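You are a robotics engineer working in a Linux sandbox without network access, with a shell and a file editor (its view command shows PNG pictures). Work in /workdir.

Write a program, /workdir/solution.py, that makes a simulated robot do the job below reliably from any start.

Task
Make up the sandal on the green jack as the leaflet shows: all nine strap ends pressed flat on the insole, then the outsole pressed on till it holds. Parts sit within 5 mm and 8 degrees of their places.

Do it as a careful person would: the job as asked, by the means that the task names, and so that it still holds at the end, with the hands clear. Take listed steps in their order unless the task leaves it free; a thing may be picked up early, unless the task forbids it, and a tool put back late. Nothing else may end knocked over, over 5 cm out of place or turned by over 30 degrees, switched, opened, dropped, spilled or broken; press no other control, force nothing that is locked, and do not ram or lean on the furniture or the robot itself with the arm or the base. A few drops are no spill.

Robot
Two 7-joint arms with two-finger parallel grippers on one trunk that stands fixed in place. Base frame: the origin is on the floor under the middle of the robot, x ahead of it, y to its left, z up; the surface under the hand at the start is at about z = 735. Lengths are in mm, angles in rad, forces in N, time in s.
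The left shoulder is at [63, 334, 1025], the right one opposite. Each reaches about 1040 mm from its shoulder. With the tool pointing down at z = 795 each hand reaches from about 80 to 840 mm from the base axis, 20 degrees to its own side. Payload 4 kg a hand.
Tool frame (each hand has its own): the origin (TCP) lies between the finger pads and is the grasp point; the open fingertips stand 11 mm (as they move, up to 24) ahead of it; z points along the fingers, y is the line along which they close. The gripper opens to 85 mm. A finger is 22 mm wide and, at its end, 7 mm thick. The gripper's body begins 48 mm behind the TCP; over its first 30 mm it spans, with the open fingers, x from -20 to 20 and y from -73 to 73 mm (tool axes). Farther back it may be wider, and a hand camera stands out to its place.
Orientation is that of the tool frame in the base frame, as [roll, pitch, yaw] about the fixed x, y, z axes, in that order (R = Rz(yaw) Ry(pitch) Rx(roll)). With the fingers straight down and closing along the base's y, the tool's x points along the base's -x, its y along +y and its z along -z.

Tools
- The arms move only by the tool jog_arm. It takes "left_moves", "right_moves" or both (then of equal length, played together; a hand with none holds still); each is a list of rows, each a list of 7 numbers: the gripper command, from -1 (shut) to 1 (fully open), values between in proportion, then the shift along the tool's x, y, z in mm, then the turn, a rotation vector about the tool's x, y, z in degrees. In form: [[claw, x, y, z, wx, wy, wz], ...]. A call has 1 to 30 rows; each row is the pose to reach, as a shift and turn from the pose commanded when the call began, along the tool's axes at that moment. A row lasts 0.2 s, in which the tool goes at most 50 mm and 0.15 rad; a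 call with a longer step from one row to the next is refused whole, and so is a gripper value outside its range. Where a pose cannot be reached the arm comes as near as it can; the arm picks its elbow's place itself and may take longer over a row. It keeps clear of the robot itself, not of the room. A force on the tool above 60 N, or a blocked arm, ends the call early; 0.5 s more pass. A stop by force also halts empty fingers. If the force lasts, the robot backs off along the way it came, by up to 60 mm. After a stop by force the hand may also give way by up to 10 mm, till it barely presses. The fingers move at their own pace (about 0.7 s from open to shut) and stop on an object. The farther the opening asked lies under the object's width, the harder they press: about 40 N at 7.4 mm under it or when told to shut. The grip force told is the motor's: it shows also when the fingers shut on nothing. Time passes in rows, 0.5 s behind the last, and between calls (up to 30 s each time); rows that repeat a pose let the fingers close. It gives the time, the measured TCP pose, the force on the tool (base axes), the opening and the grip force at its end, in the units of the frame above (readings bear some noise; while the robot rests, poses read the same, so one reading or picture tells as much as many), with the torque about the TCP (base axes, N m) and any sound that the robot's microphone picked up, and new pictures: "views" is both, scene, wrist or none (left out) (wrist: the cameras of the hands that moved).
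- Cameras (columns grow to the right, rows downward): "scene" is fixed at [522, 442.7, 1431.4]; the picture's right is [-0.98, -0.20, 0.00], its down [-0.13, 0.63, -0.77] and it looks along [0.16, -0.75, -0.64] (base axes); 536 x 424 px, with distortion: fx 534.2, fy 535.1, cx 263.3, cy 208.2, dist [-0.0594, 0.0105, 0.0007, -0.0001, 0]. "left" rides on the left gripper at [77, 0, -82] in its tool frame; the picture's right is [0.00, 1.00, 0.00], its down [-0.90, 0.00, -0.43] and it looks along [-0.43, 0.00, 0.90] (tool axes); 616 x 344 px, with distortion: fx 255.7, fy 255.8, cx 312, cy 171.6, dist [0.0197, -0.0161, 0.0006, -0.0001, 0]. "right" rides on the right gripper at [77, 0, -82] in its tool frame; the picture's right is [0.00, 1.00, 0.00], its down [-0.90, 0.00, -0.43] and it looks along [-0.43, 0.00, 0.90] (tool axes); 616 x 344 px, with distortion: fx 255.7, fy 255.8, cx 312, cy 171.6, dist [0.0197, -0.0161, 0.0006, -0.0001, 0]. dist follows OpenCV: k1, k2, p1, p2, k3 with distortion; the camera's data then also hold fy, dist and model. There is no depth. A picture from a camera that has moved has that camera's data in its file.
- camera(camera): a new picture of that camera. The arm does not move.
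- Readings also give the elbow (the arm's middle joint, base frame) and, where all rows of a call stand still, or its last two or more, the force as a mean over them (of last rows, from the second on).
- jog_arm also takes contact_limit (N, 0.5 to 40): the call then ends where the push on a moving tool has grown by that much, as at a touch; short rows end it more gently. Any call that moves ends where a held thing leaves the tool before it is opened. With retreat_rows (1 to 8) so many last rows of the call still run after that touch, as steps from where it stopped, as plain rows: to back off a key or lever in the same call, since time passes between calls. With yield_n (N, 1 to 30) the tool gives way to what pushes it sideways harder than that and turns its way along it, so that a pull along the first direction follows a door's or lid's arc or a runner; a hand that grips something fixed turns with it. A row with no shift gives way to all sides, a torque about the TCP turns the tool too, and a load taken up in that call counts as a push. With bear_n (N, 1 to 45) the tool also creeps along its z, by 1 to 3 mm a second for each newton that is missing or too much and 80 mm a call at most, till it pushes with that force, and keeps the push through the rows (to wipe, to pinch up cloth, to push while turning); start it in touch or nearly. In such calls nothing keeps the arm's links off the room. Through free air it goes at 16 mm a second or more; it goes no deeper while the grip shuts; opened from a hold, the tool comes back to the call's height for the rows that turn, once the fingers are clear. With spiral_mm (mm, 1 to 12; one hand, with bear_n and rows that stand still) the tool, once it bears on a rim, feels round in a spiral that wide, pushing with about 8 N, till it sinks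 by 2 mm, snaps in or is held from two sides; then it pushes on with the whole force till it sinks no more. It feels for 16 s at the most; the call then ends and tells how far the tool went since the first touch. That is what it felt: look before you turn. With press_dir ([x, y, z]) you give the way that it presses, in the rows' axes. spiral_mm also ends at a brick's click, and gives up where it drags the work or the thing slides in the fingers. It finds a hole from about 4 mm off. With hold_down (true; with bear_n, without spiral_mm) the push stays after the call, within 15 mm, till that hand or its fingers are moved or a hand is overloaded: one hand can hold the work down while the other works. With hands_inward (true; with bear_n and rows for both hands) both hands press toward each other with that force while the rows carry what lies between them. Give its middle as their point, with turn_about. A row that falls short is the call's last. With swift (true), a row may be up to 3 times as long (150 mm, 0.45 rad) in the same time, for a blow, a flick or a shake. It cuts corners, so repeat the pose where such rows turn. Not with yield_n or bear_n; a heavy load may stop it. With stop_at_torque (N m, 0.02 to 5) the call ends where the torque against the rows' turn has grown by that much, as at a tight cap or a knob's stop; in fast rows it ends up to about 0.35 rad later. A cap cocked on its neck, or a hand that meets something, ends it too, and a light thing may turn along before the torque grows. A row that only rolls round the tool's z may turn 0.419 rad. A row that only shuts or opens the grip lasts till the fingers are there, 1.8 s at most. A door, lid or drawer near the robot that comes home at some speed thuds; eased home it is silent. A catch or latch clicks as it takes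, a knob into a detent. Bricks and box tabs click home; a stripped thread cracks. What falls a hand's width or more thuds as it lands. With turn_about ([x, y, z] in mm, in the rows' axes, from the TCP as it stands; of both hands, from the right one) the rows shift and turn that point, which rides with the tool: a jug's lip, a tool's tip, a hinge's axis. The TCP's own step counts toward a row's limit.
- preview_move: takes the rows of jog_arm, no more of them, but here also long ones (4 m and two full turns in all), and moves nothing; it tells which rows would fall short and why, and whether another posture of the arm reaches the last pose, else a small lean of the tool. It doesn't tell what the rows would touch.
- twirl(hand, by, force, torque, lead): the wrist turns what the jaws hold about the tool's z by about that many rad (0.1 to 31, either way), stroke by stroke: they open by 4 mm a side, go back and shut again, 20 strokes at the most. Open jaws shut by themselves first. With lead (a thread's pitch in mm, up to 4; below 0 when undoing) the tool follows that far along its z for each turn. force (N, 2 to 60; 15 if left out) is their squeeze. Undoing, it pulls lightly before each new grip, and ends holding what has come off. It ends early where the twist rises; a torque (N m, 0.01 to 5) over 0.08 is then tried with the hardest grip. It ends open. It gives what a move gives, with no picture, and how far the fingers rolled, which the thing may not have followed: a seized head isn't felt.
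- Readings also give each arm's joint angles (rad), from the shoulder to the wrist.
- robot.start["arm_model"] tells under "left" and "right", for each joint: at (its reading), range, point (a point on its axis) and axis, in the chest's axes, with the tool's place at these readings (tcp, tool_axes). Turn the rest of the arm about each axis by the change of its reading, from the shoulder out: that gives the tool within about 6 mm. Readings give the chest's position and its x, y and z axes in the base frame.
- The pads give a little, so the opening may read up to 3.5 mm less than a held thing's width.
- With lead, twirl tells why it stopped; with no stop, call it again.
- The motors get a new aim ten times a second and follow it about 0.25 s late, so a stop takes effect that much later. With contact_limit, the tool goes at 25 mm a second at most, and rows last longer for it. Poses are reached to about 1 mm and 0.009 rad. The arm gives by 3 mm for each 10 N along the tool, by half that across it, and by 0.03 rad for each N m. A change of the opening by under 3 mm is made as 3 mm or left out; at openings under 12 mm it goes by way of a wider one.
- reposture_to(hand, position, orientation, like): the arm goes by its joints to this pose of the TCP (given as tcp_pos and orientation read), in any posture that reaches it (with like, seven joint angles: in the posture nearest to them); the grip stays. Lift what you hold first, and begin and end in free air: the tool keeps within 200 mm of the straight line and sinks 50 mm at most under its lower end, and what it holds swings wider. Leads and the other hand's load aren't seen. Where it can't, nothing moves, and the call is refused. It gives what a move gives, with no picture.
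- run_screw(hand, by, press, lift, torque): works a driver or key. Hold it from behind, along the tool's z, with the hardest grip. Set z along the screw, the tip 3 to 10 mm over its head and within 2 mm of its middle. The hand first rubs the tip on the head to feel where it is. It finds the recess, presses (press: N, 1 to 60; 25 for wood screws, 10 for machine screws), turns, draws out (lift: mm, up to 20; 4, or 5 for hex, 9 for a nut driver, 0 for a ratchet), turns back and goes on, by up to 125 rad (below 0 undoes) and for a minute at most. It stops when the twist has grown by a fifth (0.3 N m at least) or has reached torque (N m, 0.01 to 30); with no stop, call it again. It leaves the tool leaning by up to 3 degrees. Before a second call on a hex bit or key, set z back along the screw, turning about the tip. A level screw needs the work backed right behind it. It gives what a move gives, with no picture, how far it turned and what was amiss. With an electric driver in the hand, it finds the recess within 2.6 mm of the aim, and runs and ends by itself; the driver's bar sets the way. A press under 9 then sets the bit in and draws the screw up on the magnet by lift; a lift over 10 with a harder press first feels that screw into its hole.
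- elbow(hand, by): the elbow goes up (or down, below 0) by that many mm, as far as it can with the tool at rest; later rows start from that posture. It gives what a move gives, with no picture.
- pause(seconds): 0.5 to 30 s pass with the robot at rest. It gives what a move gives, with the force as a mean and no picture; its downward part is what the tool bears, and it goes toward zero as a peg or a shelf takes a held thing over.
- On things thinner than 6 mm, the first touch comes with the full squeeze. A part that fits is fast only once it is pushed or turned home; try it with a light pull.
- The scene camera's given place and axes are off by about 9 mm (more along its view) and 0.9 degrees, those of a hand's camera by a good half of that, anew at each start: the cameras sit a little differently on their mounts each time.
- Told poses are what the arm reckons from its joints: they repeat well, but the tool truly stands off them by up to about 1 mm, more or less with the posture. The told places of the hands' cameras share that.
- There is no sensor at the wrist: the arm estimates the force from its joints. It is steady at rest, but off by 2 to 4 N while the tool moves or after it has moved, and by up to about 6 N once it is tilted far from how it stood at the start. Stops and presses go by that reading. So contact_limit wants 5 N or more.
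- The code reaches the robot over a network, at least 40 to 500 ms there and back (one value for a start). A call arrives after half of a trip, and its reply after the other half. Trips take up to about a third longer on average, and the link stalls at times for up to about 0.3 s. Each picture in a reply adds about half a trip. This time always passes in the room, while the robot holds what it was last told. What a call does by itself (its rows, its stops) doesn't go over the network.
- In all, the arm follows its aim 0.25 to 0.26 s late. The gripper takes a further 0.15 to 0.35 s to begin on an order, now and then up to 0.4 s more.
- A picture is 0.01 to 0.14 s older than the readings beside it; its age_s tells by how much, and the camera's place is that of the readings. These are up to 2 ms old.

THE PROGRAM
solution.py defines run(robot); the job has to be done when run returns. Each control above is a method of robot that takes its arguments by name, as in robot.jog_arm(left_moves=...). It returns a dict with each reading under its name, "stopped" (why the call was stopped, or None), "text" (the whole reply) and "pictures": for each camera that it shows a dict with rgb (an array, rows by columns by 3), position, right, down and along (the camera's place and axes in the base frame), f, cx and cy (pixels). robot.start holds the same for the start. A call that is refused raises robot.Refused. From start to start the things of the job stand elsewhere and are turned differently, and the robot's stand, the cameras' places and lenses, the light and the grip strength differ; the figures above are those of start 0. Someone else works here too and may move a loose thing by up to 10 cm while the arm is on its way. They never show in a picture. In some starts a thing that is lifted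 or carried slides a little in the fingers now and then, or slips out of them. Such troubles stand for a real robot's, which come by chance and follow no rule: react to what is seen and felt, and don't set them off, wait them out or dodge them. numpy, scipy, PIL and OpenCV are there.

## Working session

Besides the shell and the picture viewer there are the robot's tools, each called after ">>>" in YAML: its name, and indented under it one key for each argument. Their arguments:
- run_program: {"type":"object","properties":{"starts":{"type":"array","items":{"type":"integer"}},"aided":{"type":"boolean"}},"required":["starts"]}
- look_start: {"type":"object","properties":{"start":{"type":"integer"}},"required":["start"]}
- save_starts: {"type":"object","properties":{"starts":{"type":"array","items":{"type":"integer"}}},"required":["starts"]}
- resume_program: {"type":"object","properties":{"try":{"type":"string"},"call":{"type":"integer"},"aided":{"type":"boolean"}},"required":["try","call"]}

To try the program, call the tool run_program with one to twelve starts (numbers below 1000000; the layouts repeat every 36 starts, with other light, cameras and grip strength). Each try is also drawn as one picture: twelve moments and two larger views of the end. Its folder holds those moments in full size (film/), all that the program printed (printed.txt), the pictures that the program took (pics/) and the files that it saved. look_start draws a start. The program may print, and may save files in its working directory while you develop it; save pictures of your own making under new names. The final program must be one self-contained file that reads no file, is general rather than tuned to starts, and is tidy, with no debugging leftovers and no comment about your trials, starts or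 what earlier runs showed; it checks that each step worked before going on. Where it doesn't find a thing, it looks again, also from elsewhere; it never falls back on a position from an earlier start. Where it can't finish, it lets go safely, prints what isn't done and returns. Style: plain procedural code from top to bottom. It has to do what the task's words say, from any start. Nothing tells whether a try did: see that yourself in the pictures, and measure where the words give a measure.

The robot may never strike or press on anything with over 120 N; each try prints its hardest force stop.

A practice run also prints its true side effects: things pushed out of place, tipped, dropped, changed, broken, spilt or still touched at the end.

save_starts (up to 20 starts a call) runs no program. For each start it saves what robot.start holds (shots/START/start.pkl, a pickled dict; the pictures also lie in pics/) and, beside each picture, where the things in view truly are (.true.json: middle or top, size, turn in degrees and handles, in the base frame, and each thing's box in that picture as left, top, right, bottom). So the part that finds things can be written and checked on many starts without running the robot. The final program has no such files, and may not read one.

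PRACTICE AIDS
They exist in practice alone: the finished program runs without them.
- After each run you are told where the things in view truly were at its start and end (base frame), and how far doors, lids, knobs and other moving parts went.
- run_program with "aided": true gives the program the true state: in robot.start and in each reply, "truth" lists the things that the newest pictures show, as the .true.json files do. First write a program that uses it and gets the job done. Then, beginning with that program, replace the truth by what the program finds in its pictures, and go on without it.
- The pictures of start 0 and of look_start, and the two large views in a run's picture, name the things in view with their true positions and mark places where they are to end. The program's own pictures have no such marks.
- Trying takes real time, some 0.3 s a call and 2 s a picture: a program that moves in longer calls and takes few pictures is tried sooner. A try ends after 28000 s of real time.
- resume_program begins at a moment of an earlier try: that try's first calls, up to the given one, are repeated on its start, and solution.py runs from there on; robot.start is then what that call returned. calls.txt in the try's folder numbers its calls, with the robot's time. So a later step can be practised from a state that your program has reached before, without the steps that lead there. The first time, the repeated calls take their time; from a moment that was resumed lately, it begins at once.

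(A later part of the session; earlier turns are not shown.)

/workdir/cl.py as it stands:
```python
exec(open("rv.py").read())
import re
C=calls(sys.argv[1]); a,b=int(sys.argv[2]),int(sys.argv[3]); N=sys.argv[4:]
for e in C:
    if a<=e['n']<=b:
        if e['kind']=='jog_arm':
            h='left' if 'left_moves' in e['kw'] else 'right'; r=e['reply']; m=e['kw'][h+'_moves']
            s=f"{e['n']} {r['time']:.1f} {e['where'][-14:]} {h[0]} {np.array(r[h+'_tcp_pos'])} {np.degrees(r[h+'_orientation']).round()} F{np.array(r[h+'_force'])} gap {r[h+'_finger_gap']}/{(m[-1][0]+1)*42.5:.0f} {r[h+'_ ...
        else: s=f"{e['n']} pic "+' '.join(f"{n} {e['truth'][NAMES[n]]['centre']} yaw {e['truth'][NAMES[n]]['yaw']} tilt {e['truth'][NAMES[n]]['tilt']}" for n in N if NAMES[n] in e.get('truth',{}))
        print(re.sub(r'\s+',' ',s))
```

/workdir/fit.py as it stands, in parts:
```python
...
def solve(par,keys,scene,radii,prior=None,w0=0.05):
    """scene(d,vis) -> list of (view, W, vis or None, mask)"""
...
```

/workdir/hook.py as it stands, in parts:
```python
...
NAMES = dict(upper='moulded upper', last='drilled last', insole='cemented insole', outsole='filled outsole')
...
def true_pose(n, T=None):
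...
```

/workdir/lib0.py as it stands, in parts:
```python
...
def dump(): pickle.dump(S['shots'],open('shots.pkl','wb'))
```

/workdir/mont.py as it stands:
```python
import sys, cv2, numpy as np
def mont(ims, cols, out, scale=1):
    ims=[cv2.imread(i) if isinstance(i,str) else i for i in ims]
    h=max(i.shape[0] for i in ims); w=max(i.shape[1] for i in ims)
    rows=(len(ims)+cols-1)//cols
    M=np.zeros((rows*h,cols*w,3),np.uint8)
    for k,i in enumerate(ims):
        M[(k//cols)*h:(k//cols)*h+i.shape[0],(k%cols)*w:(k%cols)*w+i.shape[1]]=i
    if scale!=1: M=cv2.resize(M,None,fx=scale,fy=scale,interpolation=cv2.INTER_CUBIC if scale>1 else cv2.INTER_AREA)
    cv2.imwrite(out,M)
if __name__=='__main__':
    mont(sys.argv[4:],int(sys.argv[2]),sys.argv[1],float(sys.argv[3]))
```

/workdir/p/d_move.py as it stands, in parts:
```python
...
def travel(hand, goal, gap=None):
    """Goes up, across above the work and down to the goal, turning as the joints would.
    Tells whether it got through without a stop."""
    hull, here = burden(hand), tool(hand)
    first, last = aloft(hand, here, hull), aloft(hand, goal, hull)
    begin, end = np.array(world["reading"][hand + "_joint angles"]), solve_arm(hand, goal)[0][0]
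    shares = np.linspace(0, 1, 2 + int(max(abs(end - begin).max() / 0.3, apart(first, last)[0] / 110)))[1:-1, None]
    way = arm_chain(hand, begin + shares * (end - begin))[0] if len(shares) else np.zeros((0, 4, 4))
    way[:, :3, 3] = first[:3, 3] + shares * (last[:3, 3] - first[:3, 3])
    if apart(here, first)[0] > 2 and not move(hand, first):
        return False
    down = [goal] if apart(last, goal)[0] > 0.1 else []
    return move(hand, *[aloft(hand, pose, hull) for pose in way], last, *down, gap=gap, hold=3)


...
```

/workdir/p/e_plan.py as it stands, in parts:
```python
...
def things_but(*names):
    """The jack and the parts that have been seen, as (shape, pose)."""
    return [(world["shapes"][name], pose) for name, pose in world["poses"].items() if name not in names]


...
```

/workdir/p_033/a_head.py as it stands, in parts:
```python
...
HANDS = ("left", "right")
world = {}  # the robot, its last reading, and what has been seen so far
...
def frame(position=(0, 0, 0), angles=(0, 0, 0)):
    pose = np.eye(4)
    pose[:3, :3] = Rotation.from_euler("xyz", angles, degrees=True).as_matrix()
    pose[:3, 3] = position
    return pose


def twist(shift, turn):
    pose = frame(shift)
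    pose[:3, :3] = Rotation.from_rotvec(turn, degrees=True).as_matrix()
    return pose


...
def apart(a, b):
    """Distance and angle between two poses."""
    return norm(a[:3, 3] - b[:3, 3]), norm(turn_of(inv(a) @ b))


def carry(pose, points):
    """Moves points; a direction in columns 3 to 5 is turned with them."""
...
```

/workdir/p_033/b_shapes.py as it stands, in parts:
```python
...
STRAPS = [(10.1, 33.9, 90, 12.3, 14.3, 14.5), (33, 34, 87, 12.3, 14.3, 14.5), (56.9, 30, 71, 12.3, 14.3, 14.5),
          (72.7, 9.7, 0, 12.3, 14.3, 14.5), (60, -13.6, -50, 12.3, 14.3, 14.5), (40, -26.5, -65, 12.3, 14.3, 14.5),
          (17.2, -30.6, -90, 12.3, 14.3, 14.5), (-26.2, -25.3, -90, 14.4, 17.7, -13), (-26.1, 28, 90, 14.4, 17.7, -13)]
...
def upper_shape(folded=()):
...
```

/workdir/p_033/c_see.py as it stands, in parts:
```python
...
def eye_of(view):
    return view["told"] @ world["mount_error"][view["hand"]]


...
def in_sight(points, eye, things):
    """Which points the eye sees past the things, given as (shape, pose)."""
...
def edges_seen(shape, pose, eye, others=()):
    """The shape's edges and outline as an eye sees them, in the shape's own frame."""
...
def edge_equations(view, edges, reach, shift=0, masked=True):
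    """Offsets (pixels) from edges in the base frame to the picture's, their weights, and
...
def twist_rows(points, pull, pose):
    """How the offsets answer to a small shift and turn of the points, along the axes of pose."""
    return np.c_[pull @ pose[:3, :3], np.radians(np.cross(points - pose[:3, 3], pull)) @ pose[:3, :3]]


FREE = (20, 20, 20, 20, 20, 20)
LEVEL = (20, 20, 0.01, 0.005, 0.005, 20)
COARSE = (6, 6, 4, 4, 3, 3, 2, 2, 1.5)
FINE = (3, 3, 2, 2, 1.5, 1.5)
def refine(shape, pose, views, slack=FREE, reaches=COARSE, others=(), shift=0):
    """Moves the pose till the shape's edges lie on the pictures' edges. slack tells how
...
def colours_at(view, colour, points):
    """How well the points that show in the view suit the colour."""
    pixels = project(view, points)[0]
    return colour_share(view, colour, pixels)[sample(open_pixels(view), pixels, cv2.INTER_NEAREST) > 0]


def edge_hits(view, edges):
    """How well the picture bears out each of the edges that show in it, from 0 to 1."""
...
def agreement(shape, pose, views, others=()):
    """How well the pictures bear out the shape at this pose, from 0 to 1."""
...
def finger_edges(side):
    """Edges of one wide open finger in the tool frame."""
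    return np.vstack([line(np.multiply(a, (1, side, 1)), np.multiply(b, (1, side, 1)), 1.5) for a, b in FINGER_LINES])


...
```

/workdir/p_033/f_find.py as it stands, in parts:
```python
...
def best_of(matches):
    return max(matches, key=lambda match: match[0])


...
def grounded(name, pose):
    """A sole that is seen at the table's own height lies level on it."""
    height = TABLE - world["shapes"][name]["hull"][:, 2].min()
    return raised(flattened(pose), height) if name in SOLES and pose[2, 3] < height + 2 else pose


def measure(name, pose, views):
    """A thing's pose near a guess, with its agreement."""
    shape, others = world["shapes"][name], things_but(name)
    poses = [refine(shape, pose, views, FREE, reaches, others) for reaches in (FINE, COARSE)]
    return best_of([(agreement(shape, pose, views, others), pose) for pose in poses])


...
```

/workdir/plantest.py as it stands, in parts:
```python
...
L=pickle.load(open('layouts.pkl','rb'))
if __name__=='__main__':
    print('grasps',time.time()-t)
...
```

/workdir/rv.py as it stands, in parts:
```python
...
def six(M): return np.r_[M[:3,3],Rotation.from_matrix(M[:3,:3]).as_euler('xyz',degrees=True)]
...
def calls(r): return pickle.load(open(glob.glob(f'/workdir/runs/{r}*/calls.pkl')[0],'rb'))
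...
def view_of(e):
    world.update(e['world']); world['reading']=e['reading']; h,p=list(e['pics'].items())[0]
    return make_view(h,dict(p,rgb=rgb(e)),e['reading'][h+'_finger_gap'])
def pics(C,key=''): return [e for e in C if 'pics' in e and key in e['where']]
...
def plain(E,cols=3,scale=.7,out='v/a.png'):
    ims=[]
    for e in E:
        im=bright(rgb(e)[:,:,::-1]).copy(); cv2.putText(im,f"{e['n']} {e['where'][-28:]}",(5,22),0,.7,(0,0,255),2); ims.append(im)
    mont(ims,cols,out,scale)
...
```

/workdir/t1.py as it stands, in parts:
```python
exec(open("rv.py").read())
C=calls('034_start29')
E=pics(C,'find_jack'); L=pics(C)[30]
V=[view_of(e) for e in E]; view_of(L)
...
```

View /workdir/v/a.png

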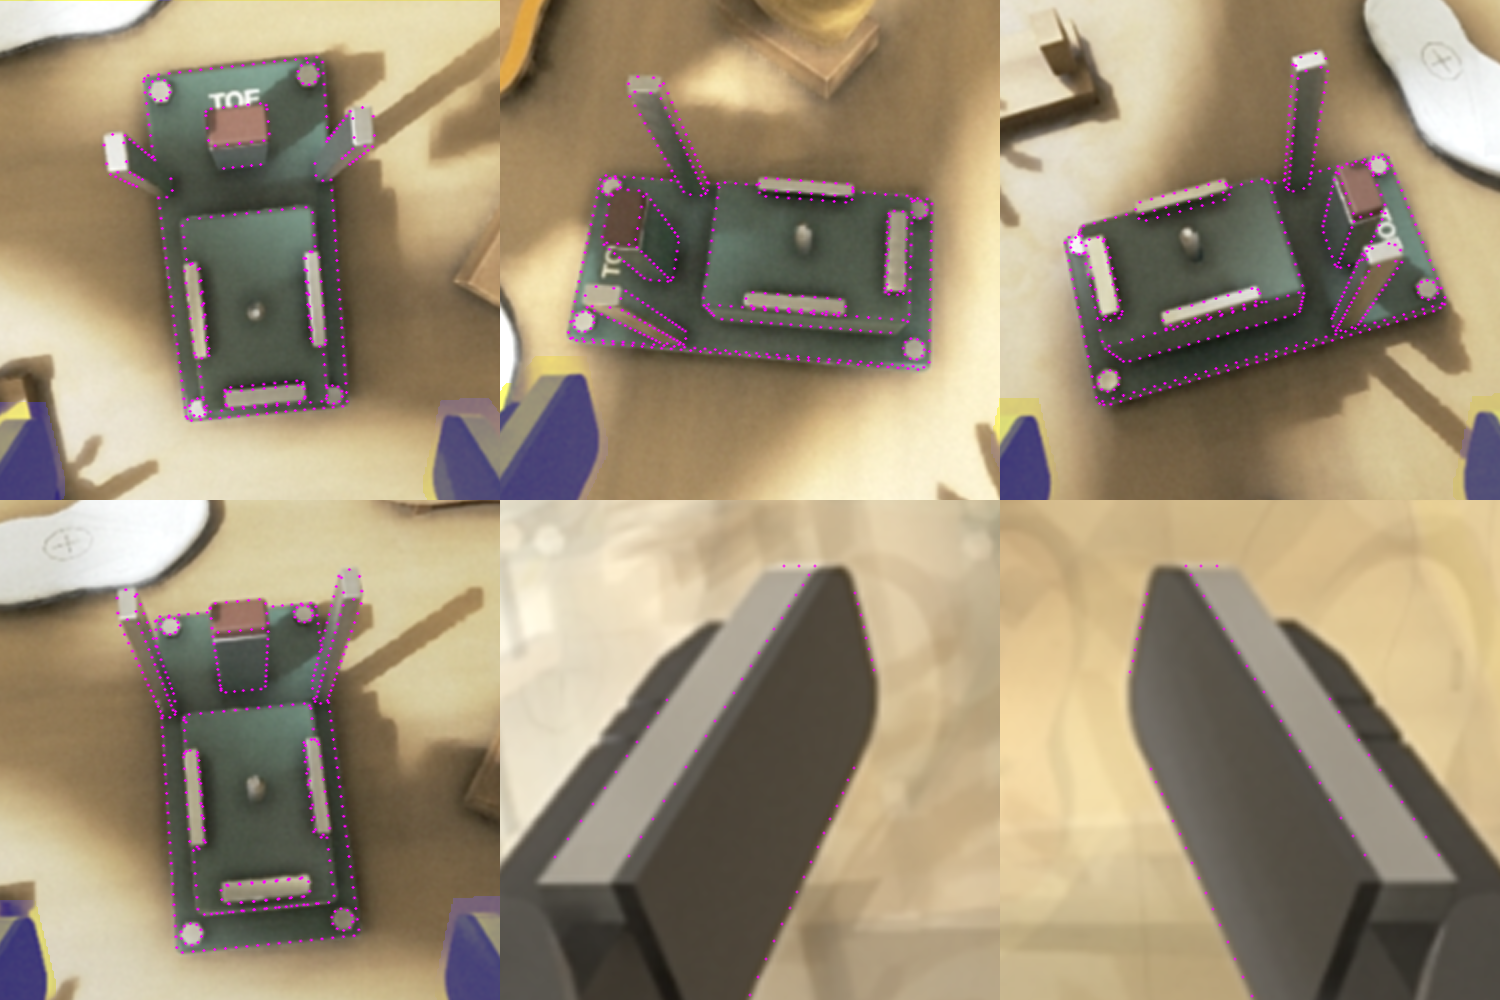

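```bash
cd /workdir && export OMP_NUM_THREADS=1 OPENBLAS_NUM_THREADS=1; cat > t2.py <<'E'
exec(open("rv.py").read())
np.set_printoptions(precision=2)
def cal(hand, jack, views, blended, sched, prior=LEVEL, fw=3):
    shape, gone = world["shapes"]["jack"], np.zeros(12)
    world["mount_error"][hand] = np.eye(4)
    for reach, shift in sched:
        stiffness = np.diag(1 / np.square([*prior, 3, 3, 6, *[0.02 if shift > 10 else 0.3] * 3]))
        left, right = stiffness.copy(), -stiffness @ gone
        sets = [(view, carry(jack, edges_seen(shape, jack, eye_of(view)[:3, 3])), True) for view in views]
        sets += [(blended, carry(blended["tool"], finger_edges(side)), False) for side in (-1, 1)] * fw
        for view, edges, on_jack in sets:
            shown, offset, weight, pull = edge_equations(view, edges, reach, shift, on_jack)
            points = edges[shown, :3]
            rows = np.c_[twist_rows(points, pull, jack) * on_jack, -twist_rows(points, pull, eye_of(view))]
            left += rows.T * weight @ rows
            right += rows.T * weight @ offset
        step = np.linalg.solve(left, right)
        gone += step
        jack = jack @ twist(step[:3], step[3:6])
        world["mount_error"][hand] = twist(gone[6:9], gone[9:])
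    return jack
S0=[(4, 20), (4, 14), (4, 8), (4, 0), (3, 0), (3, 0), (2, 0), (2, 0), (1.5, 0), (1.5, 0)]
S1=[(4, 20), (4, 14), (4, 8),(4, 8),(4, 6),(4,6)]+[(4, 0)]*4+[(3, 0)]*4+[(2, 0)]*4+[(1.5, 0)]*3
def load(r):
    C=calls(r); E=pics(C,'find_jack'); L=pics(C)[len(E)]
    V=[view_of(e) for e in E]; view_of(L); D={}
    for h in HANDS:
        close=[v for v,e in zip(V,E) if v['hand']==h and 'survey' not in e['where']]
        sv=[v for v,e in zip(V,E) if v['hand']==h and 'survey' in e['where']]
        bl=dict({k:close[0][k] for k in ("hand","lens","told","tool","gap")},tone=np.mean([v['tone'] for v in V if v['hand']==h],0))
        D[h]=close,bl,world['jack'][h],sv
    world['jack']={}
    return C,D
if __name__=='__main__':
  C,D=load('034_start29'); sh=world['shapes']['jack']
  for h in HANDS:
    close,bl,J,sv=D[h]
    for nm,S,pr,fw in (('S0',S0,LEVEL,3),('S1',S1,LEVEL,3),('free',S1,FREE,3),('nofing',S1,LEVEL,0)):
        K=cal(h,J,close,bl,S,pr,fw); print(h,nm,six(K),six(world['mount_error'][h]),[round(float(agreement(sh,K,[v])),2) for v in close])
    K=cal(h,J,close,bl,S1)
    for v in close: Q=refine(sh,K,[v],FREE,COARSE,shift=6); print('    ',six(inv(K)@Q),round(float(agreement(sh,Q,[v])),2),six(v['tool']))
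  for e in pics(C,'find_jack')[-8:]: h,p=list(e['pics'].items())[0]; print(p['age_s'],np.array(e['reading'][h+'_joint angles']),p['f'],p['cx'],p['cy'])
E
python t2.py
```

```text
left S0 [611.62 -92.18 734.3    0.     0.     5.26] [ 0.96 -1.49 -5.91 -0.79 -0.19  0.09] [0.64, 0.65, 0.53, 0.67]
left S1 [611.61 -92.17 734.3    0.     0.     5.25] [ 0.96 -1.49 -5.91 -0.79 -0.19  0.09] [0.64, 0.65, 0.53, 0.67]
left free [611.47 -91.91 735.02   0.28   0.11   5.27] [ 0.91 -1.37 -6.08 -0.75 -0.18  0.08] [0.65, 0.65, 0.55, 0.69]
left nofing [611.51 -92.21 734.3    0.     0.     5.37] [ 0.93  0.7  -5.09 -0.32 -0.17 -0.  ] [0.65, 0.65, 0.53, 0.69]
     [-0.12 -0.13  0.42 -0.14  0.34  0.09] 0.65 [565.25 -91.85 909.23 179.75 -17.7    0.32]
     [-0.02  0.29 -0.06  0.74  0.11  0.01] 0.65 [ 595.38    6.41  901.44 -179.87  -42.53  -79.98]
     [-0.63 -0.2   2.1  -0.08  0.14  0.68] 0.57 [ 495.4   -42.92  901.34 -179.75  -42.8    79.94]
     [-0.65  0.06  1.56  0.1   0.55 -0.12] 0.7 [521.9  -91.67 901.36 179.71 -37.74   0.13]
right S0 [609.5  -93.38 734.3   -0.     0.     5.26] [ 2.25 -2.02 10.29 -0.93 -0.15  0.42] [0.58, 0.65, 0.61, 0.62]
right S1 [609.49 -93.39 734.3   -0.     0.     5.28] [ 2.24 -2.01 10.28 -0.92 -0.14  0.42] [0.58, 0.64, 0.61, 0.62]
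right free [609.42 -93.32 735.1    0.09   0.2    5.26] [ 2.3  -1.79 10.05 -0.83 -0.17  0.43] [0.6, 0.65, 0.6, 0.64]
right nofing [609.46 -93.14 734.3   -0.     0.     5.49] [ 2.32  1.27 10.91 -0.17 -0.2   0.26] [0.63, 0.67, 0.65, 0.63]
     [-0.31 -0.05 -0.47 -0.17  0.7   0.04] 0.65 [ 565.46  -91.84  910.27 -179.84  -17.52   -0.11]
     [-0.19  1.02  0.71  0.86  0.31 -0.22] 0.69 [ 571.09  -20.1   900.8  -179.61  -42.56  -79.84]
     [-0.07 -0.46  0.77 -0.87  0.16  0.25] 0.68 [ 595.76 -190.73  901.9  -179.9   -42.73   79.4 ]
     [-0.19 -0.44  0.54 -0.15  0.87 -0.02] 0.67 [ 521.95  -93.01  900.4  -179.74  -37.67    0.07]
0.016 [ 0.7   0.8  -0.2   1.17  0.43  1.01 -1.03] 255.7 312.0 171.6
0.041 [-0.32  1.01 -1.05  1.56  0.33  0.54  0.88] 255.7 312.0 171.6
0.018 [ 1.01  1.21  0.2   0.51  0.38  1.93 -2.24] 255.7 312.0 171.6
0.017 [ 1.    0.68  0.01  1.61  0.93  0.68 -1.68] 255.7 312.0 171.6
0.014 [ 0.36  0.56 -0.25  1.62  0.43  0.75 -0.84] 255.7 312.0 171.6
0.024 [ 0.9   1.19  0.28  0.57  0.37  1.8  -2.11] 255.7 312.0 171.6
0.022 [-0.69  0.98 -1.04  1.59  0.11  0.73  1.32] 255.7 312.0 171.6
0.026 [ 1.2   0.51  0.67  2.11  0.75  0.12 -1.4 ] 255.7 312.0 171.6
```

```bash
cd /workdir && export OMP_NUM_THREADS=1 OPENBLAS_NUM_THREADS=1; cat > t1.py <<'E'
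exec(open("rv.py").read())
C=calls('034_start29')
plain([e for e in pics(C) if e['n'] in (167,169,194,219)],2,.8)
E
python t1.py; python cl.py 034_start29 236 246 insole | cut -c1-170
```

```text
236 434.9 ng/grip/travel r [ 382.2 -293.7 803.3] [-176. 1. -0.] F[-0.6 0.2 2.1] gap 60.3/60 0.0N n10 
237 pic insole [431.0, -288.0, 737.0] yaw 0.0 tilt 0
238 436.2 ng/grip/settle r [ 381.6 -293.3 788.6] [-176. 1. -0.] F[-0.2 1.6 0.9] gap 60.3/60 0.1N n3 
239 437.2 ng/grip/settle r [ 382.7 -292.1 788.6] [-176. 1. 0.] F[-0.6 2.1 1.4] gap 60.3/60 0.1N n2 
240 438.2 ng/grip/settle r [ 381.8 -293.1 787.7] [-176. 1. -0.] F[0.1 1.7 1.1] gap 60.3/60 0.0N n2 
241 440.2 ace/bring/grip r [ 381.7 -290.5 758.4] [-176. 1. -0.] F[-0.8 -1.5 1.5] gap 60.3/60 0.0N n7 
242 443.0 ace/bring/grip r [ 384.2 -290.2 762.1] [-175. 0. -0.] F[ 1. -0.7 12.2] gap 0.0/0 28.9N n6 
243 445.9 ng/grip/let_go r [ 383.8 -290.1 762.4] [-175. 0. -0.] F[-0.3 -0.1 2.4] gap 60.9/60 0.0N n5 
244 447.2 ng/grip/let_go r [ 381.7 -293.6 803.7] [-175. 1. -0.] F[-2. 3.1 1. ] gap 60.9/60 0.1N n4 
245 448.5 ws/look/travel r [ 381.9 -294.2 906.6] [-176. 0. -0.] F[-1.7 -0.5 0.7] gap 60.9/60 0.1N n3 
246 451.5 ws/look/travel r [ 381.9 -231.4 919.3] [154. -16. 8.] F[-0.5 1.3 0.8] gap 85.2/85 0.1N n12 
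```

View /workdir/v/a.png

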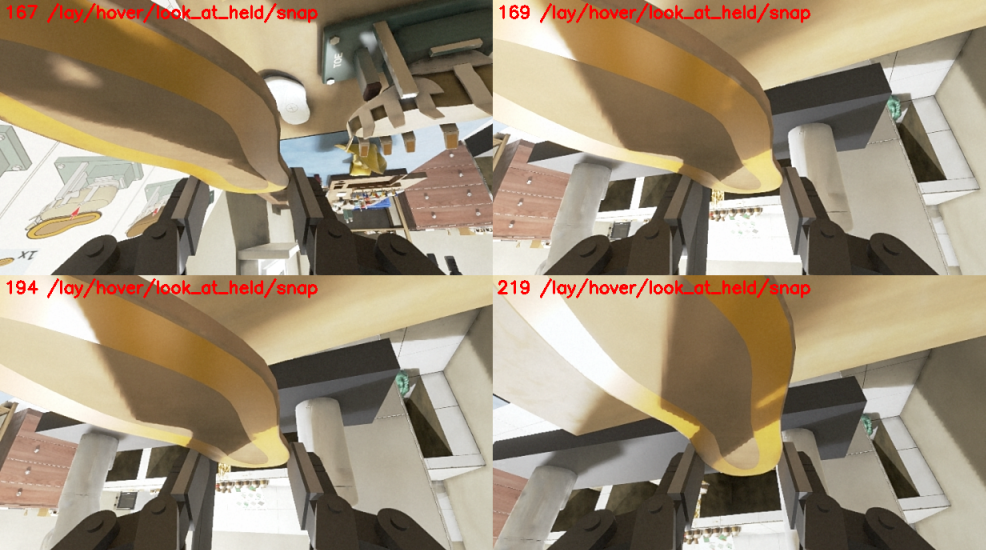

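```bash
cd /workdir && export OMP_NUM_THREADS=1 OPENBLAS_NUM_THREADS=1; cat > t3.py <<'E'
exec(open("t2.py").read().split("if __name__")[0])
def groups(C):
    E=[e for e in pics(C,'locate/close_views')]
    L=open(glob.glob(f'runs/{R}*/log.txt')[0]).read().split('\n'); nm={int(l.split()[0]):l.split()[3] for l in L[::-1] if ' measure ' in l}
    for i in range(0,len(E)-2,3):
        g=E[i:i+3]; n=nm.get(g[2]['n']); T={}; [T.update(x['truth']) for x in g]
        if n and NAMES[n] in T and (T[NAMES[n]]['tilt']==0 or n=='upper'): yield n,g,true_pose(T,n)
R=sys.argv[1]
C,D=load(R); ME={}
for h in HANDS:
    close,bl,J,sv=D[h]
    for nm,vs,fw in (('cur',close,3),('nofing',close,0),('sv',close+sv,0)):
        cal(h,J,vs,bl,S0,LEVEL,fw); ME[h,nm]=world['mount_error'][h].copy(); print(h,nm,six(ME[h,nm]))
np.set_printoptions(precision=1)
for n,g,T in groups(C):
    V=[view_of(e) for e in g]; h=V[0]['hand']; sh=world['shapes'][n]; s=''
    if apart(T,world['poses'][n])[0]>20: continue
    for nm in ('cur','sv'):
        world['mount_error']=dict(world['mount_error']); world['mount_error'][h]=ME[h,nm]
        s+=' | '+' '.join(str((refine(sh,T,[v],(20,20,.01,.005,.005,1),COARSE,things_but(n),shift=6)[:3,3]-T[:3,3])[:2]) for v in V)
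        a,P=measure(n,T,V); s+=' %.2f z%.1f r%.1f'%(a,*six(inv(T)@P)[2:4])
    print(g[2]['n'],h[0],n[0],' '.join(s.split()))
E
python t3.py 034_start29
```

```text
left cur [ 0.96 -1.49 -5.91 -0.79 -0.19  0.09]
left nofing [ 0.94  0.71 -5.1  -0.32 -0.16  0.02]
left sv [ 0.81 -0.31 -5.59 -0.56 -0.12  0.23]
right cur [ 2.25 -2.02 10.29 -0.93 -0.15  0.42]
right nofing [ 2.33  1.28 10.93 -0.17 -0.2   0.27]
right sv [ 2.85  0.73 10.57 -0.31 -0.34  0.61]
53 r u | [-1.6 -0.9] [-2.9 -0.8] [-1.5 -0.8] 0.58 z-1.1 r-0.4 | [-1.4 -0.7] [-3.1 -0.6] [-1.9 -0.8] 0.59 z-1.3 r0.1
83 r u | [-1.4 -0.8] [-2.4 0.5] [-1.7 -0.7] 0.56 z0.4 r0.4 | [-1.9 -1. ] [-2.7 0.4] [-2.2 -0.6] 0.57 z0.4 r0.6
89 r l | [-2. -0.6] [-2.6 1.2] [-2.3 0.2] 0.63 z0.6 r-2.0 | [-2.4 -0.7] [-2.8 1.1] [-2.8 0.1] 0.63 z0.7 r-1.4
115 r l | [-0.9 -0.3] [-0.7 -1.4] [-1.8 -1. ] 0.62 z-0.9 r-3.5 | [-1.1 -0.3] [-1.2 -0.7] [-2.2 -0.9] 0.62 z-0.9 r-3.4
150 r l | [-1. -0.] [-1.8 0.5] [-2.1 -0.5] 0.59 z-0.7 r-3.3 | [-1.1 0.2] [-2.2 0.5] [-2.4 -0.6] 0.59 z-0.8 r-3.2
156 r i | [-2.8 -1. ] [-3.1 0.6] [-2.7 0.1] 0.83 z-0.3 r-4.4 | [-2.6 -0.8] [-3. 0.6] [-2.9 0.1] 0.84 z-0.2 r-3.3
181 r i | [-2.6 -0.8] [-2.9 0.8] [-2.6 0.1] 0.81 z-0.0 r-5.2 | [-2.4 -0.6] [-2.9 1. ] [-2.8 0.1] 0.82 z-0.2 r0.4
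206 r i | [-2.9 -0.2] [-3. 1.3] [-2.7 0.7] 0.82 z-0.1 r-5.9 | [-2.7 -0. ] [-2.9 1.4] [-2.8 0.7] 0.83 z-0.5 r0.9
235 r i | [-1.3 -1.2] [-2.5 3.2] [-2.9 0.3] 0.66 z3.5 r4.6 | [-0.8 -1. ] [-2.2 3.3] [-2.7 0.3] 0.67 z3.5 r4.5
278 r i | [-2.5 -0.4] [-3.2 1.1] [-2.7 0.2] 0.71 z0.9 r0.1 | [-2.7 -0.4] [-3.4 1.2] [-2.9 0.2] 0.71 z0.9 r0.4
374 r i | [-2.1 -0.4] [-2.7 1.9] [-2.2 0.4] 0.47 z1.6 r-1.0 | [-2.2 -0.3] [-2.9 1.9] [-2.4 0.4] 0.47 z1.6 r-0.9
381 l i | [0.2 1. ] [0.3 1.5] [0.6 0.9] 0.54 z0.1 r-0.2 | [0.1 0.7] [-0. 1.2] [0.4 0.7] 0.54 z0.1 r-0.2
387 l o | [-0.1 0.9] [0.5 1.2] [0.4 0.8] 0.90 z0.3 r0.3 | [-0. 0.5] [0.3 0.8] [0.3 0.4] 0.91 z0.1 r0.6
419 l o | [0.1 0.9] [0.5 1.1] [0.1 1. ] 0.86 z-0.2 r-0.0 | [-0. 0.7] [0.1 0.8] [-0.1 0.8] 0.86 z-0.3 r-0.2
432 l o | [-0.1 0.8] [0.8 0.6] [0.2 0.2] 0.85 z-0.8 r0.2 | [-0.3 0.6] [0.4 0.3] [0.1 0. ] 0.86 z-0.8 r0.1
451 l o | [-0.4 0.7] [0.1 0.8] [-0.1 0.6] 0.85 z-0.5 r-0.2 | [-0.6 0.4] [-0.3 0.5] [-0.3 0.4] 0.85 z-0.5 r-0.4
490 r i | [-1.8 -1.2] [-2.7 0.9] [-1.8 -0.7] 0.49 z2.1 r0.5 | [-1.9 -1.1] [-2.9 0.9] [-1.9 -0.7] 0.48 z2.1 r0.6
505 r i | [-1.8 -0.1] [-3.4 1.7] [-2.3 0.3] 0.47 z1.2 r1.2 | [-2. -0.] [-3.5 1.7] [-2.5 0.3] 0.47 z1.3 r1.2
511 r i | [-2.1 -0.3] [-3.3 1.4] [-2.3 0.3] 0.48 z1.3 r0.2 | [-2.2 -0.3] [-3.4 1.4] [-2.4 0.3] 0.48 z1.3 r0.4
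517 r o | [-1.6 -1.7] [-2.5 2.1] [-2.9 -0.3] 0.68 z2.9 r-8.3 | [-1.2 -1.5] [-2.3 2.3] [-2.9 -0.1] 0.66 z3.1 r-5.1
532 r o | [-2. -1.2] [-2.3 2.9] [-2.4 1.4] 0.71 z3.0 r-10.8 | [-1.6 -1. ] [-2.1 3.1] [-2.4 1.6] 0.77 z3.6 r-2.9
587 r o | [-2.6 -1.7] [-3.1 1.7] [-2.8 -0.7] 0.81 z1.6 r8.7 | [-2.3 -1.5] [-3. 1.8] [-2.9 -0.6] 0.79 z1.3 r7.9
617 r o | [-3.4 0.2] [-4.1 1.4] [-3.2 0.4] 0.72 z0.4 r-1.6 | [-3.5 0.2] [-4.1 1.5] [-3.2 0.5] 0.73 z0.4 r-0.7
628 r o | [-2.7 -0. ] [-3.4 0.8] [-2.7 0.4] 0.73 z0.0 r-1.9 | [-2.7 0. ] [-3.4 0.9] [-2.7 0.4] 0.73 z0.1 r-1.4
```

```bash
cd /workdir && export OMP_NUM_THREADS=1 OPENBLAS_NUM_THREADS=1; cat > t4.py <<'E'
exec(open("rv.py").read())
def agreement2(shape, poses, views, others=()):
    hits, colours = [], []
    for view,pose in zip(views,poses):
        eye,spots = eye_of(view)[:3, 3], carry(pose, shape["spots"])
        hits.append(edge_hits(view, carry(pose, edges_seen(shape, pose, eye, others))))
        colours.append(colours_at(view, shape["colour"], spots[in_sight(spots, eye, others)]))
    hits, colours = np.hstack(hits), np.hstack(colours)
    tint = min(1.0, 0.2 + 1.6 * colours.mean()) if len(colours) else 1.0
    return hits.sum() / (len(hits) + 20) * tint
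def refine2(shape, pose, views, slack=FREE, reaches=COARSE, others=(), shift=0, play=.3):
    stiffness = np.diag(1 / np.square([*slack, *[play] * 3 * len(views)])); gone=np.zeros(len(stiffness))
    for k, reach in enumerate(reaches):
        if k % 3 == 0:
            seen = [edges_seen(shape, pose, eye_of(view)[:3, 3], others) for view in views]
        left, right = stiffness.copy(), -stiffness @ gone
        for j,(view, edges) in enumerate(zip(views, seen)):
            own=np.r_[:6,6+3*j:9+3*j]
            edges = carry(frame(gone[own[6:]])@pose, edges)
            shown, offset, weight, pull = edge_equations(view, edges, reach, shift if k == 0 else 0)
            rows = np.c_[twist_rows(edges[shown, :3], pull, pose),pull]
            left[np.ix_(own,own)] += rows.T * weight @ rows
            right[own] += rows.T * weight @ offset
        step = np.linalg.solve(left, right)
        gone += step
        pose = pose @ twist(step[:3], step[3:6])
    return agreement2(shape,[frame(g)@pose for g in gone[6:].reshape(-1,3)],views,others),pose
def groups(C,R):
    E=[e for e in pics(C,'locate/close_views')]
    L=open(f'runs/{R}/log.txt').read().split('\n'); nm={int(l.split()[0]):l.split()[3] for l in L[::-1] if ' measure ' in l}
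    fo=min([int(l.split()[0]) for l in L if 'FOLDED' in l]+[9999])
    for i in range(0,len(E)-2,3):
        g=E[i:i+3]; n=nm.get(g[2]['n']); T={}; [T.update(x['truth']) for x in g]
        if n and NAMES[n] in T and (T[NAMES[n]]['tilt']<=1 or n=='upper'): yield n,g,true_pose(T,n),g[2]['n']>fo
US={False:upper_shape(),True:upper_shape(STRAPS)}
if __name__=='__main__':
  out=[]
  RS=[d.split('/')[1] for d in sorted(glob.glob('runs/03[134]_start*/calls.pkl'))][int(sys.argv[1])::2]
  for R in RS:
    C=pickle.load(open(f'runs/{R}/calls.pkl','rb'))
    for n,g,T,fo in groups(C,R):
        V=[view_of(e) for e in g]; h=V[0]['hand']; world['shapes']['upper']=US[fo]; sh=world['shapes'][n]; G=world['poses'][n]
        if apart(T,G)[0]>10: continue
        row={}
        for play in (.01,.15,.3,.6):
            a,P=best_of([refine2(sh,G,V,FREE,r,things_but(n),0,play) for r in (FINE,COARSE)]); row[play]=np.r_[six(inv(T)@P),a,(P[:3,3]-T[:3,3])[:2]]
        for play in (.3,):
            a,P=best_of([refine2(sh,G,V,FREE,r,things_but(n),s,play) for r,s in ((FINE,3),(COARSE,0))]); row['s']=np.r_[six(inv(T)@P),a,(P[:3,3]-T[:3,3])[:2]]
        out.append((R,g[2]['n'],h,n,norm((inv(world['poses']['jack'])@T)[:2,3])<30,fo,row))
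  pickle.dump(out,open(f't4_{sys.argv[1]}.pkl','wb'))
E
cat > t4s.py <<'E'
import pickle,numpy as np
np.set_printoptions(precision=2,suppress=True,linewidth=200)
O=sum([pickle.load(open(f't4_{k}.pkl','rb')) for k in (0,1)],[])
for key in sorted({o[3:6] for o in O}):
    S=[o for o in O if o[3:6]==key]; print(key,len(S))
    for v in O[0][6]:
        A=np.array([o[6][v] for o in S]); print('  ',v,'mean',A.mean(0)[:7],'sd',A.std(0)[:6],'max',abs(A).max(0)[2:6],'min %.2f'%A[:,6].min())
E
time (python t4.py 0 & python t4.py 1; wait); python t4s.py
```

```text
('insole', np.False_, False) 30
   0.01 mean [-0.23 -0.22 -0.05 -0.75 -0.28  0.21  0.85] sd [0.84 1.04 0.89 2.1  0.4  0.33] max [4.1  5.6  1.3  0.85] min 0.59
   0.15 mean [-0.24 -0.22 -0.2  -0.71 -0.3   0.2   0.87] sd [0.84 1.04 0.77 1.64 0.34 0.33] max [3.4  4.8  1.03 0.87] min 0.63
   0.3 mean [-0.22 -0.23 -0.45 -0.52 -0.25  0.19  0.89] sd [0.84 1.03 0.47 1.18 0.28 0.34] max [1.27 3.37 0.78 0.86] min 0.83
   0.6 mean [-0.21 -0.23 -0.6  -0.47 -0.23  0.19  0.89] sd [0.84 1.02 0.58 1.03 0.27 0.34] max [1.73 2.71 0.71 0.86] min 0.82
   s mean [-0.22 -0.23 -0.45 -0.52 -0.25  0.19  0.89] sd [0.84 1.03 0.47 1.18 0.28 0.34] max [1.27 3.37 0.78 0.86] min 0.83
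('insole', np.True_, False) 22
   0.01 mean [-0.28  0.29  0.03  0.24  0.02  0.01  0.82] sd [0.9  0.67 0.35 0.41 0.18 0.35] max [1.   1.2  0.47 0.63] min 0.70
   0.15 mean [-0.26  0.3  -0.11  0.23  0.04  0.01  0.83] sd [0.89 0.67 0.4  0.37 0.16 0.35] max [1.28 1.18 0.44 0.62] min 0.75
   0.3 mean [-0.25  0.3  -0.31  0.3   0.06  0.02  0.85] sd [0.89 0.67 0.51 0.38 0.16 0.36] max [1.54 1.25 0.45 0.63] min 0.80
   0.6 mean [-0.24  0.32 -0.47  0.41  0.09  0.02  0.85] sd [0.88 0.66 0.62 0.3  0.15 0.37] max [1.69 1.12 0.43 0.63] min 0.80
   s mean [-0.25  0.3  -0.31  0.31  0.06  0.02  0.85] sd [0.89 0.67 0.51 0.37 0.16 0.36] max [1.54 1.25 0.45 0.63] min 0.80
('insole', np.True_, True) 69
   0.01 mean [-0.25  0.36  0.11 -0.02  0.16  0.14  0.65] sd [0.6  0.75 0.46 0.83 0.3  0.36] max [1.72 2.39 1.04 0.89] min 0.54
   0.15 mean [-0.28  0.36 -0.01  0.06  0.12  0.15  0.66] sd [0.6  0.75 0.47 0.82 0.29 0.34] max [1.83 2.28 0.83 0.84] min 0.54
   0.3 mean [-0.35  0.34 -0.27  0.16  0.07  0.15  0.68] sd [0.68 0.74 0.47 0.8  0.26 0.34] max [1.35 2.26 0.59 0.84] min 0.54
   0.6 mean [-0.39  0.32 -0.56  0.31  0.04  0.14  0.68] sd [0.69 0.74 0.57 0.7  0.26 0.33] max [1.88 2.1  0.66 0.84] min 0.52
   s mean [-0.36  0.33 -0.3   0.1   0.08  0.14  0.68] sd [0.69 0.74 0.44 0.77 0.25 0.34] max [1.22 2.26 0.59 0.84] min 0.54
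('last', np.False_, False) 22
   0.01 mean [ 0.26 -0.07  0.38 -0.31 -0.4  -0.17  0.65] sd [0.95 0.67 0.4  0.69 0.53 0.46] max [1.27 1.96 1.31 1.56] min 0.57
   0.15 mean [ 0.26 -0.05  0.32 -0.23 -0.35 -0.18  0.66] sd [0.95 0.67 0.32 0.69 0.53 0.48] max [0.97 1.86 1.23 1.62] min 0.58
   0.3 mean [ 0.26 -0.    0.17 -0.05 -0.31 -0.15  0.67] sd [0.96 0.65 0.31 0.62 0.52 0.5 ] max [0.82 1.69 1.1  1.61] min 0.59
   0.6 mean [ 0.27  0.03  0.05 -0.   -0.3  -0.14  0.67] sd [0.96 0.65 0.4  0.65 0.53 0.5 ] max [0.72 1.88 1.14 1.61] min 0.60
   s mean [ 0.25 -0.03  0.2  -0.19 -0.32 -0.19  0.67] sd [0.95 0.66 0.32 0.58 0.52 0.47] max [0.82 1.41 1.1  1.61] min 0.58
('last', np.True_, False) 22
   0.01 mean [ 0.07 -0.32 -0.88 -0.49 -0.28 -0.44  0.62] sd [0.85 0.83 0.43 1.09 0.49 0.3 ] max [1.8  3.9  1.42 1.  ] min 0.52
   0.15 mean [ 0.08 -0.28 -0.88 -0.43 -0.24 -0.42  0.62] sd [0.86 0.78 0.44 0.92 0.5  0.32] max [1.8  3.44 1.41 0.99] min 0.53
   0.3 mean [ 0.06 -0.23 -0.94 -0.41 -0.33 -0.42  0.63] sd [0.83 0.73 0.46 0.7  0.27 0.32] max [1.85 2.53 0.92 0.96] min 0.53
   0.6 mean [ 0.11 -0.15 -0.93 -0.31 -0.25 -0.38  0.63] sd [0.87 0.71 0.62 0.61 0.41 0.31] max [1.98 1.85 1.08 0.92] min 0.53
   s mean [ 0.07 -0.23 -0.93 -0.4  -0.29 -0.41  0.63] sd [0.83 0.73 0.47 0.71 0.32 0.32] max [1.85 2.53 0.92 0.96] min 0.53
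('outsole', np.False_, True) 34
   0.01 mean [-0.57  0.04  0.59 -0.68  0.01  0.3   0.89] sd [0.77 0.97 0.74 2.64 0.48 0.34] max [ 3.16 10.95  1.89  1.11] min 0.68
   0.15 mean [-0.56  0.03  0.49 -0.35  0.04  0.28  0.91] sd [0.78 0.98 0.67 2.22 0.46 0.31] max [2.62 8.69 1.49 0.89] min 0.75
   0.3 mean [-0.52  0.02  0.33 -0.23  0.08  0.27  0.92] sd [0.75 0.99 0.49 1.19 0.25 0.31] max [1.77 5.98 0.7  0.86] min 0.86
   0.6 mean [-0.53  0.02  0.24 -0.33  0.05  0.27  0.93] sd [0.73 0.99 0.47 0.98 0.24 0.31] max [1.82 4.49 0.63 0.88] min 0.91
   s mean [-0.52  0.02  0.33 -0.23  0.08  0.27  0.92] sd [0.75 0.99 0.49 1.19 0.25 0.31] max [1.77 5.98 0.7  0.86] min 0.86
('outsole', np.True_, True) 62
   0.01 mean [-0.42  0.63 -0.24 -0.07  0.08  0.05  0.84] sd [0.68 0.65 0.38 0.63 0.37 0.37] max [1.33 2.18 1.1  0.63] min 0.72
   0.15 mean [-0.44  0.62 -0.41 -0.08  0.02  0.09  0.86] sd [0.71 0.64 0.37 0.59 0.33 0.35] max [1.48 1.7  0.88 0.62] min 0.78
   0.3 mean [-0.44  0.62 -0.58 -0.05 -0.01  0.1   0.87] sd [0.7  0.64 0.4  0.5  0.31 0.34] max [1.57 1.25 0.76 0.63] min 0.82
   0.6 mean [-0.45  0.63 -0.67  0.02 -0.02  0.11  0.87] sd [0.69 0.64 0.43 0.46 0.32 0.34] max [1.59 1.13 0.72 0.69] min 0.81
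   s mean [-0.45  0.62 -0.58 -0.05 -0.01  0.1   0.87] sd [0.7  0.64 0.39 0.5  0.31 0.34] max [1.57 1.29 0.76 0.63] min 0.83
('upper', np.False_, False) 22
   0.01 mean [-0.34 -0.16 -0.24 -0.07  0.23 -0.09  0.55] sd [0.71 0.56 0.68 0.71 0.31 0.27] max [1.5  1.46 0.95 0.65] min 0.43
   0.15 mean [-0.32 -0.21 -0.28 -0.18  0.23 -0.12  0.55] sd [0.7  0.61 0.68 0.72 0.3  0.27] max [1.55 1.47 0.93 0.65] min 0.43
   0.3 mean [-0.29 -0.23 -0.39 -0.18  0.25 -0.12  0.55] sd [0.69 0.66 0.75 0.71 0.29 0.27] max [1.83 1.48 0.91 0.65] min 0.43
   0.6 mean [-0.27 -0.22 -0.52 -0.15  0.27 -0.12  0.55] sd [0.69 0.72 0.83 0.69 0.29 0.28] max [2.1  1.47 0.9  0.64] min 0.44
   s mean [-0.29 -0.28 -0.38 -0.23  0.24 -0.11  0.55] sd [0.69 0.71 0.72 0.74 0.28 0.27] max [1.83 1.44 0.85 0.65] min 0.43
('upper', np.True_, False) 22
   0.01 mean [-0.3  -0.08 -0.17  0.24  0.31  0.13  0.56] sd [0.59 0.67 0.4  0.42 0.21 0.26] max [1.2  1.03 0.54 0.57] min 0.48
   0.15 mean [-0.29 -0.05 -0.33  0.26  0.33  0.14  0.57] sd [0.61 0.66 0.42 0.39 0.2  0.23] max [1.09 0.98 0.57 0.56] min 0.48
   0.3 mean [-0.29 -0.03 -0.53  0.26  0.37  0.14  0.57] sd [0.61 0.66 0.45 0.39 0.2  0.22] max [1.32 1.   0.61 0.56] min 0.48
   0.6 mean [-0.3  -0.02 -0.65  0.24  0.39  0.16  0.57] sd [0.6  0.65 0.5  0.38 0.21 0.2 ] max [1.52 1.03 0.66 0.57] min 0.48
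   s mean [-0.29 -0.03 -0.55  0.25  0.37  0.13  0.57] sd [0.61 0.65 0.47 0.35 0.2  0.23] max [1.38 0.87 0.61 0.56] min 0.48
real	2m14.713s
user	4m10.375s
sys	0m1.045s
```

```bash
cd /workdir && export OMP_NUM_THREADS=1 OPENBLAS_NUM_THREADS=1; cat > t5.py <<'E'
exec(open("t4.py").read().split("if __name__")[0])
out=[]
RS=[d.split('/')[1] for d in sorted(glob.glob('runs/03[134]_start*/calls.pkl'))][int(sys.argv[1])::2]
for R in RS:
    C=pickle.load(open(f'runs/{R}/calls.pkl','rb')); A=pics(C)
    for n,g,T,fo in groups(C,R):
        nx=[e for e in A if e['n']>g[2]['n']][:1]
        if not nx or 'grip' not in nx[0]['where']: continue
        V=[view_of(e) for e in g]; h=V[0]['hand']; world['shapes']['upper']=US[fo]; sh=world['shapes'][n]; G=world['poses'][n]
        if apart(T,G)[0]>10: continue
        a,P=best_of([refine2(sh,G,V,FREE,r,things_but(n),0,.4) for r in (FINE,COARSE)]); P=grounded(n,P)
        v=view_of(nx[0]); T2=true_pose(nx[0]['truth'],n); O=things_but(n); row={}
        def put(k,a,Q): row[k]=np.r_[six(inv(T)@Q),a]
        put('multi',agreement(sh,P,[v],O),P)
        Q=refine2(sh,P,V+[v]*3,(3,3,2,2,2,3),FINE,O,0,.4)[1]; put('both ',agreement(sh,Q,[v],O),Q)
        put('one  ',*refine2(sh,P,[v],(1,1,.5,.1,.1,.3),FINE,O,0,.4))
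        put('onec ',*refine2(sh,P,[v],(1,1,.5,.1,.1,.3),COARSE,O,0,.4))
        if T2 is None or apart(T2,T)[0]>4: print('moved',R,n,[round(r[6],2) for r in row.values()]); continue
        out.append((R,g[2]['n'],h,n,norm((inv(world['poses']['jack'])@T)[:2,3])<30,fo,row))
pickle.dump(out,open(f't4_{sys.argv[1]}.pkl','wb'))
E
(python t5.py 0 & python t5.py 1; wait); python t4s.py
```

```text
moved 034_start24 outsole [np.float64(0.04), np.float64(0.04), np.float64(0.05), np.float64(0.04)]
moved 033_start24 outsole [np.float64(0.04), np.float64(0.04), np.float64(0.03), np.float64(0.04)]
moved 034_start29 outsole [np.float64(0.05), np.float64(0.06), np.float64(0.06), np.float64(0.06)]
('insole', np.False_, False) 28
   multi mean [-0.22 -0.22 -0.36 -0.67 -0.24  0.19  0.5 ] sd [0.84 1.06 0.48 0.86 0.27 0.34] max [1.38 2.98 0.74 0.86] min 0.08
   both  mean [-0.24 -0.06 -0.74 -0.91 -0.07  0.17  0.67] sd [0.8  0.85 0.42 0.97 0.25 0.34] max [1.92 2.29 0.51 0.82] min 0.34
   one   mean [-0.4   0.02 -0.64 -0.67 -0.23  0.11  0.74] sd [0.9  0.77 0.32 0.86 0.26 0.34] max [1.24 2.98 0.7  0.82] min 0.61
   onec  mean [-0.42  0.03 -0.65 -0.67 -0.23  0.11  0.74] sd [0.9  0.75 0.33 0.86 0.26 0.34] max [1.24 2.98 0.67 0.82] min 0.60
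('insole', np.True_, False) 1
   multi mean [ 0.52  0.15 -1.11  1.22  0.11 -0.33  0.41] sd [0. 0. 0. 0. 0. 0.] max [1.11 1.22 0.11 0.33] min 0.41
   both  mean [ 0.32 -0.26 -1.32  0.73 -0.04 -0.39  0.69] sd [0. 0. 0. 0. 0. 0.] max [1.32 0.73 0.04 0.39] min 0.69
   one   mean [ 0.27 -0.5  -1.34  1.22  0.1  -0.38  0.79] sd [0. 0. 0. 0. 0. 0.] max [1.34 1.22 0.1  0.38] min 0.79
   onec  mean [ 0.25 -0.5  -1.35  1.22  0.1  -0.38  0.79] sd [0. 0. 0. 0. 0. 0.] max [1.35 1.22 0.1  0.38] min 0.79
('insole', np.True_, True) 15
   multi mean [-0.55  0.43  0.05  0.4  -0.04  0.26  0.58] sd [0.45 0.69 0.56 0.54 0.25 0.35] max [1.4  1.76 0.62 0.82] min 0.39
   both  mean [-0.61  0.35 -0.58  0.49  0.12  0.23  0.67] sd [0.4  0.67 0.38 0.45 0.27 0.38] max [1.56 1.42 0.52 0.84] min 0.60
   one   mean [-0.54  0.33 -0.26  0.4  -0.04  0.24  0.68] sd [0.39 0.67 0.47 0.54 0.24 0.38] max [1.54 1.76 0.61 0.84] min 0.61
   onec  mean [-0.54  0.33 -0.27  0.4  -0.04  0.25  0.68] sd [0.4  0.68 0.48 0.54 0.24 0.38] max [1.57 1.76 0.61 0.84] min 0.61
('last', np.False_, False) 22
   multi mean [ 0.27  0.01  0.1  -0.01 -0.29 -0.14  0.48] sd [0.96 0.65 0.35 0.64 0.52 0.5 ] max [0.77 1.77 1.11 1.61] min 0.40
   both  mean [ 0.44 -0.19 -0.07 -0.34 -0.79 -0.13  0.56] sd [0.92 0.73 0.37 0.97 0.47 0.49] max [0.95 2.27 1.75 1.61] min 0.47
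   one   mean [ 0.63 -0.1  -0.06 -0.01 -0.3  -0.08  0.57] sd [0.93 0.63 0.32 0.64 0.52 0.5 ] max [0.85 1.78 1.13 1.62] min 0.48
   onec  mean [ 0.81 -0.05 -0.06 -0.01 -0.3   0.03  0.57] sd [0.95 0.68 0.42 0.64 0.52 0.42] max [1.02 1.78 1.12 0.89] min 0.48
('last', np.True_, False) 1
   multi mean [-1.65 -1.41 -1.75 -1.89 -0.26 -0.05  0.47] sd [0. 0. 0. 0. 0. 0.] max [1.75 1.89 0.26 0.05] min 0.47
   both  mean [-1.32 -1.51 -2.04 -2.08 -1.04  0.16  0.55] sd [0. 0. 0. 0. 0. 0.] max [2.04 2.08 1.04 0.16] min 0.55
   one   mean [-0.99 -1.41 -2.06 -1.9  -0.28  0.19  0.57] sd [0. 0. 0. 0. 0. 0.] max [2.06 1.9  0.28 0.19] min 0.57
   onec  mean [-1.1  -1.5  -2.   -1.9  -0.26  0.42  0.53] sd [0. 0. 0. 0. 0. 0.] max [2.   1.9  0.26 0.42] min 0.53
('outsole', np.False_, True) 31
   multi mean [-0.51  0.15  0.12  0.    0.    0.24  0.61] sd [0.65 0.92 0.   0.   0.   0.3 ] max [0.12 0.   0.   0.85] min 0.36
   both  mean [-0.29  0.19 -0.22  0.39  0.07  0.2   0.76] sd [0.57 0.79 0.36 0.58 0.22 0.29] max [0.88 2.27 0.57 0.88] min 0.62
   one   mean [-0.17  0.23 -0.14  0.    0.01  0.19  0.82] sd [0.57 0.72 0.19 0.   0.01 0.29] max [0.51 0.   0.04 0.88] min 0.78
   onec  mean [-0.17  0.23 -0.14  0.    0.01  0.19  0.82] sd [0.57 0.72 0.19 0.   0.01 0.29] max [0.51 0.   0.04 0.89] min 0.78
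('outsole', np.True_, True) 35
   multi mean [-0.45  0.68 -0.71 -0.03 -0.01  0.17  0.64] sd [0.63 0.61 0.39 0.51 0.34 0.33] max [1.47 1.21 0.72 0.63] min 0.33
   both  mean [-0.27  0.52 -0.94  0.16  0.02  0.12  0.74] sd [0.56 0.55 0.37 0.48 0.33 0.34] max [1.93 1.37 1.   0.6 ] min 0.48
   one   mean [-0.2   0.44 -0.86 -0.03 -0.01  0.1   0.77] sd [0.53 0.53 0.36 0.51 0.34 0.35] max [1.84 1.21 0.74 0.59] min 0.55
   onec  mean [-0.17  0.43 -0.87 -0.03 -0.01  0.1   0.77] sd [0.52 0.53 0.36 0.51 0.34 0.34] max [1.84 1.21 0.74 0.59] min 0.69
('upper', np.False_, False) 22
   multi mean [-0.29 -0.23 -0.46 -0.16  0.26 -0.12  0.47] sd [0.69 0.69 0.79 0.7  0.29 0.28] max [1.98 1.47 0.91 0.65] min 0.32
   both  mean [-0.36 -0.2  -0.35 -0.17  0.27 -0.02  0.53] sd [0.61 0.6  0.52 0.52 0.28 0.28] max [1.26 1.26 0.93 0.69] min 0.40
   one   mean [-0.38 -0.16 -0.39 -0.16  0.26 -0.02  0.54] sd [0.58 0.6  0.55 0.68 0.27 0.35] max [1.36 1.45 0.9  0.89] min 0.40
   onec  mean [-0.4  -0.06 -0.46 -0.17  0.27 -0.02  0.56] sd [0.57 0.53 0.42 0.67 0.27 0.37] max [1.26 1.44 0.89 0.98] min 0.42
```

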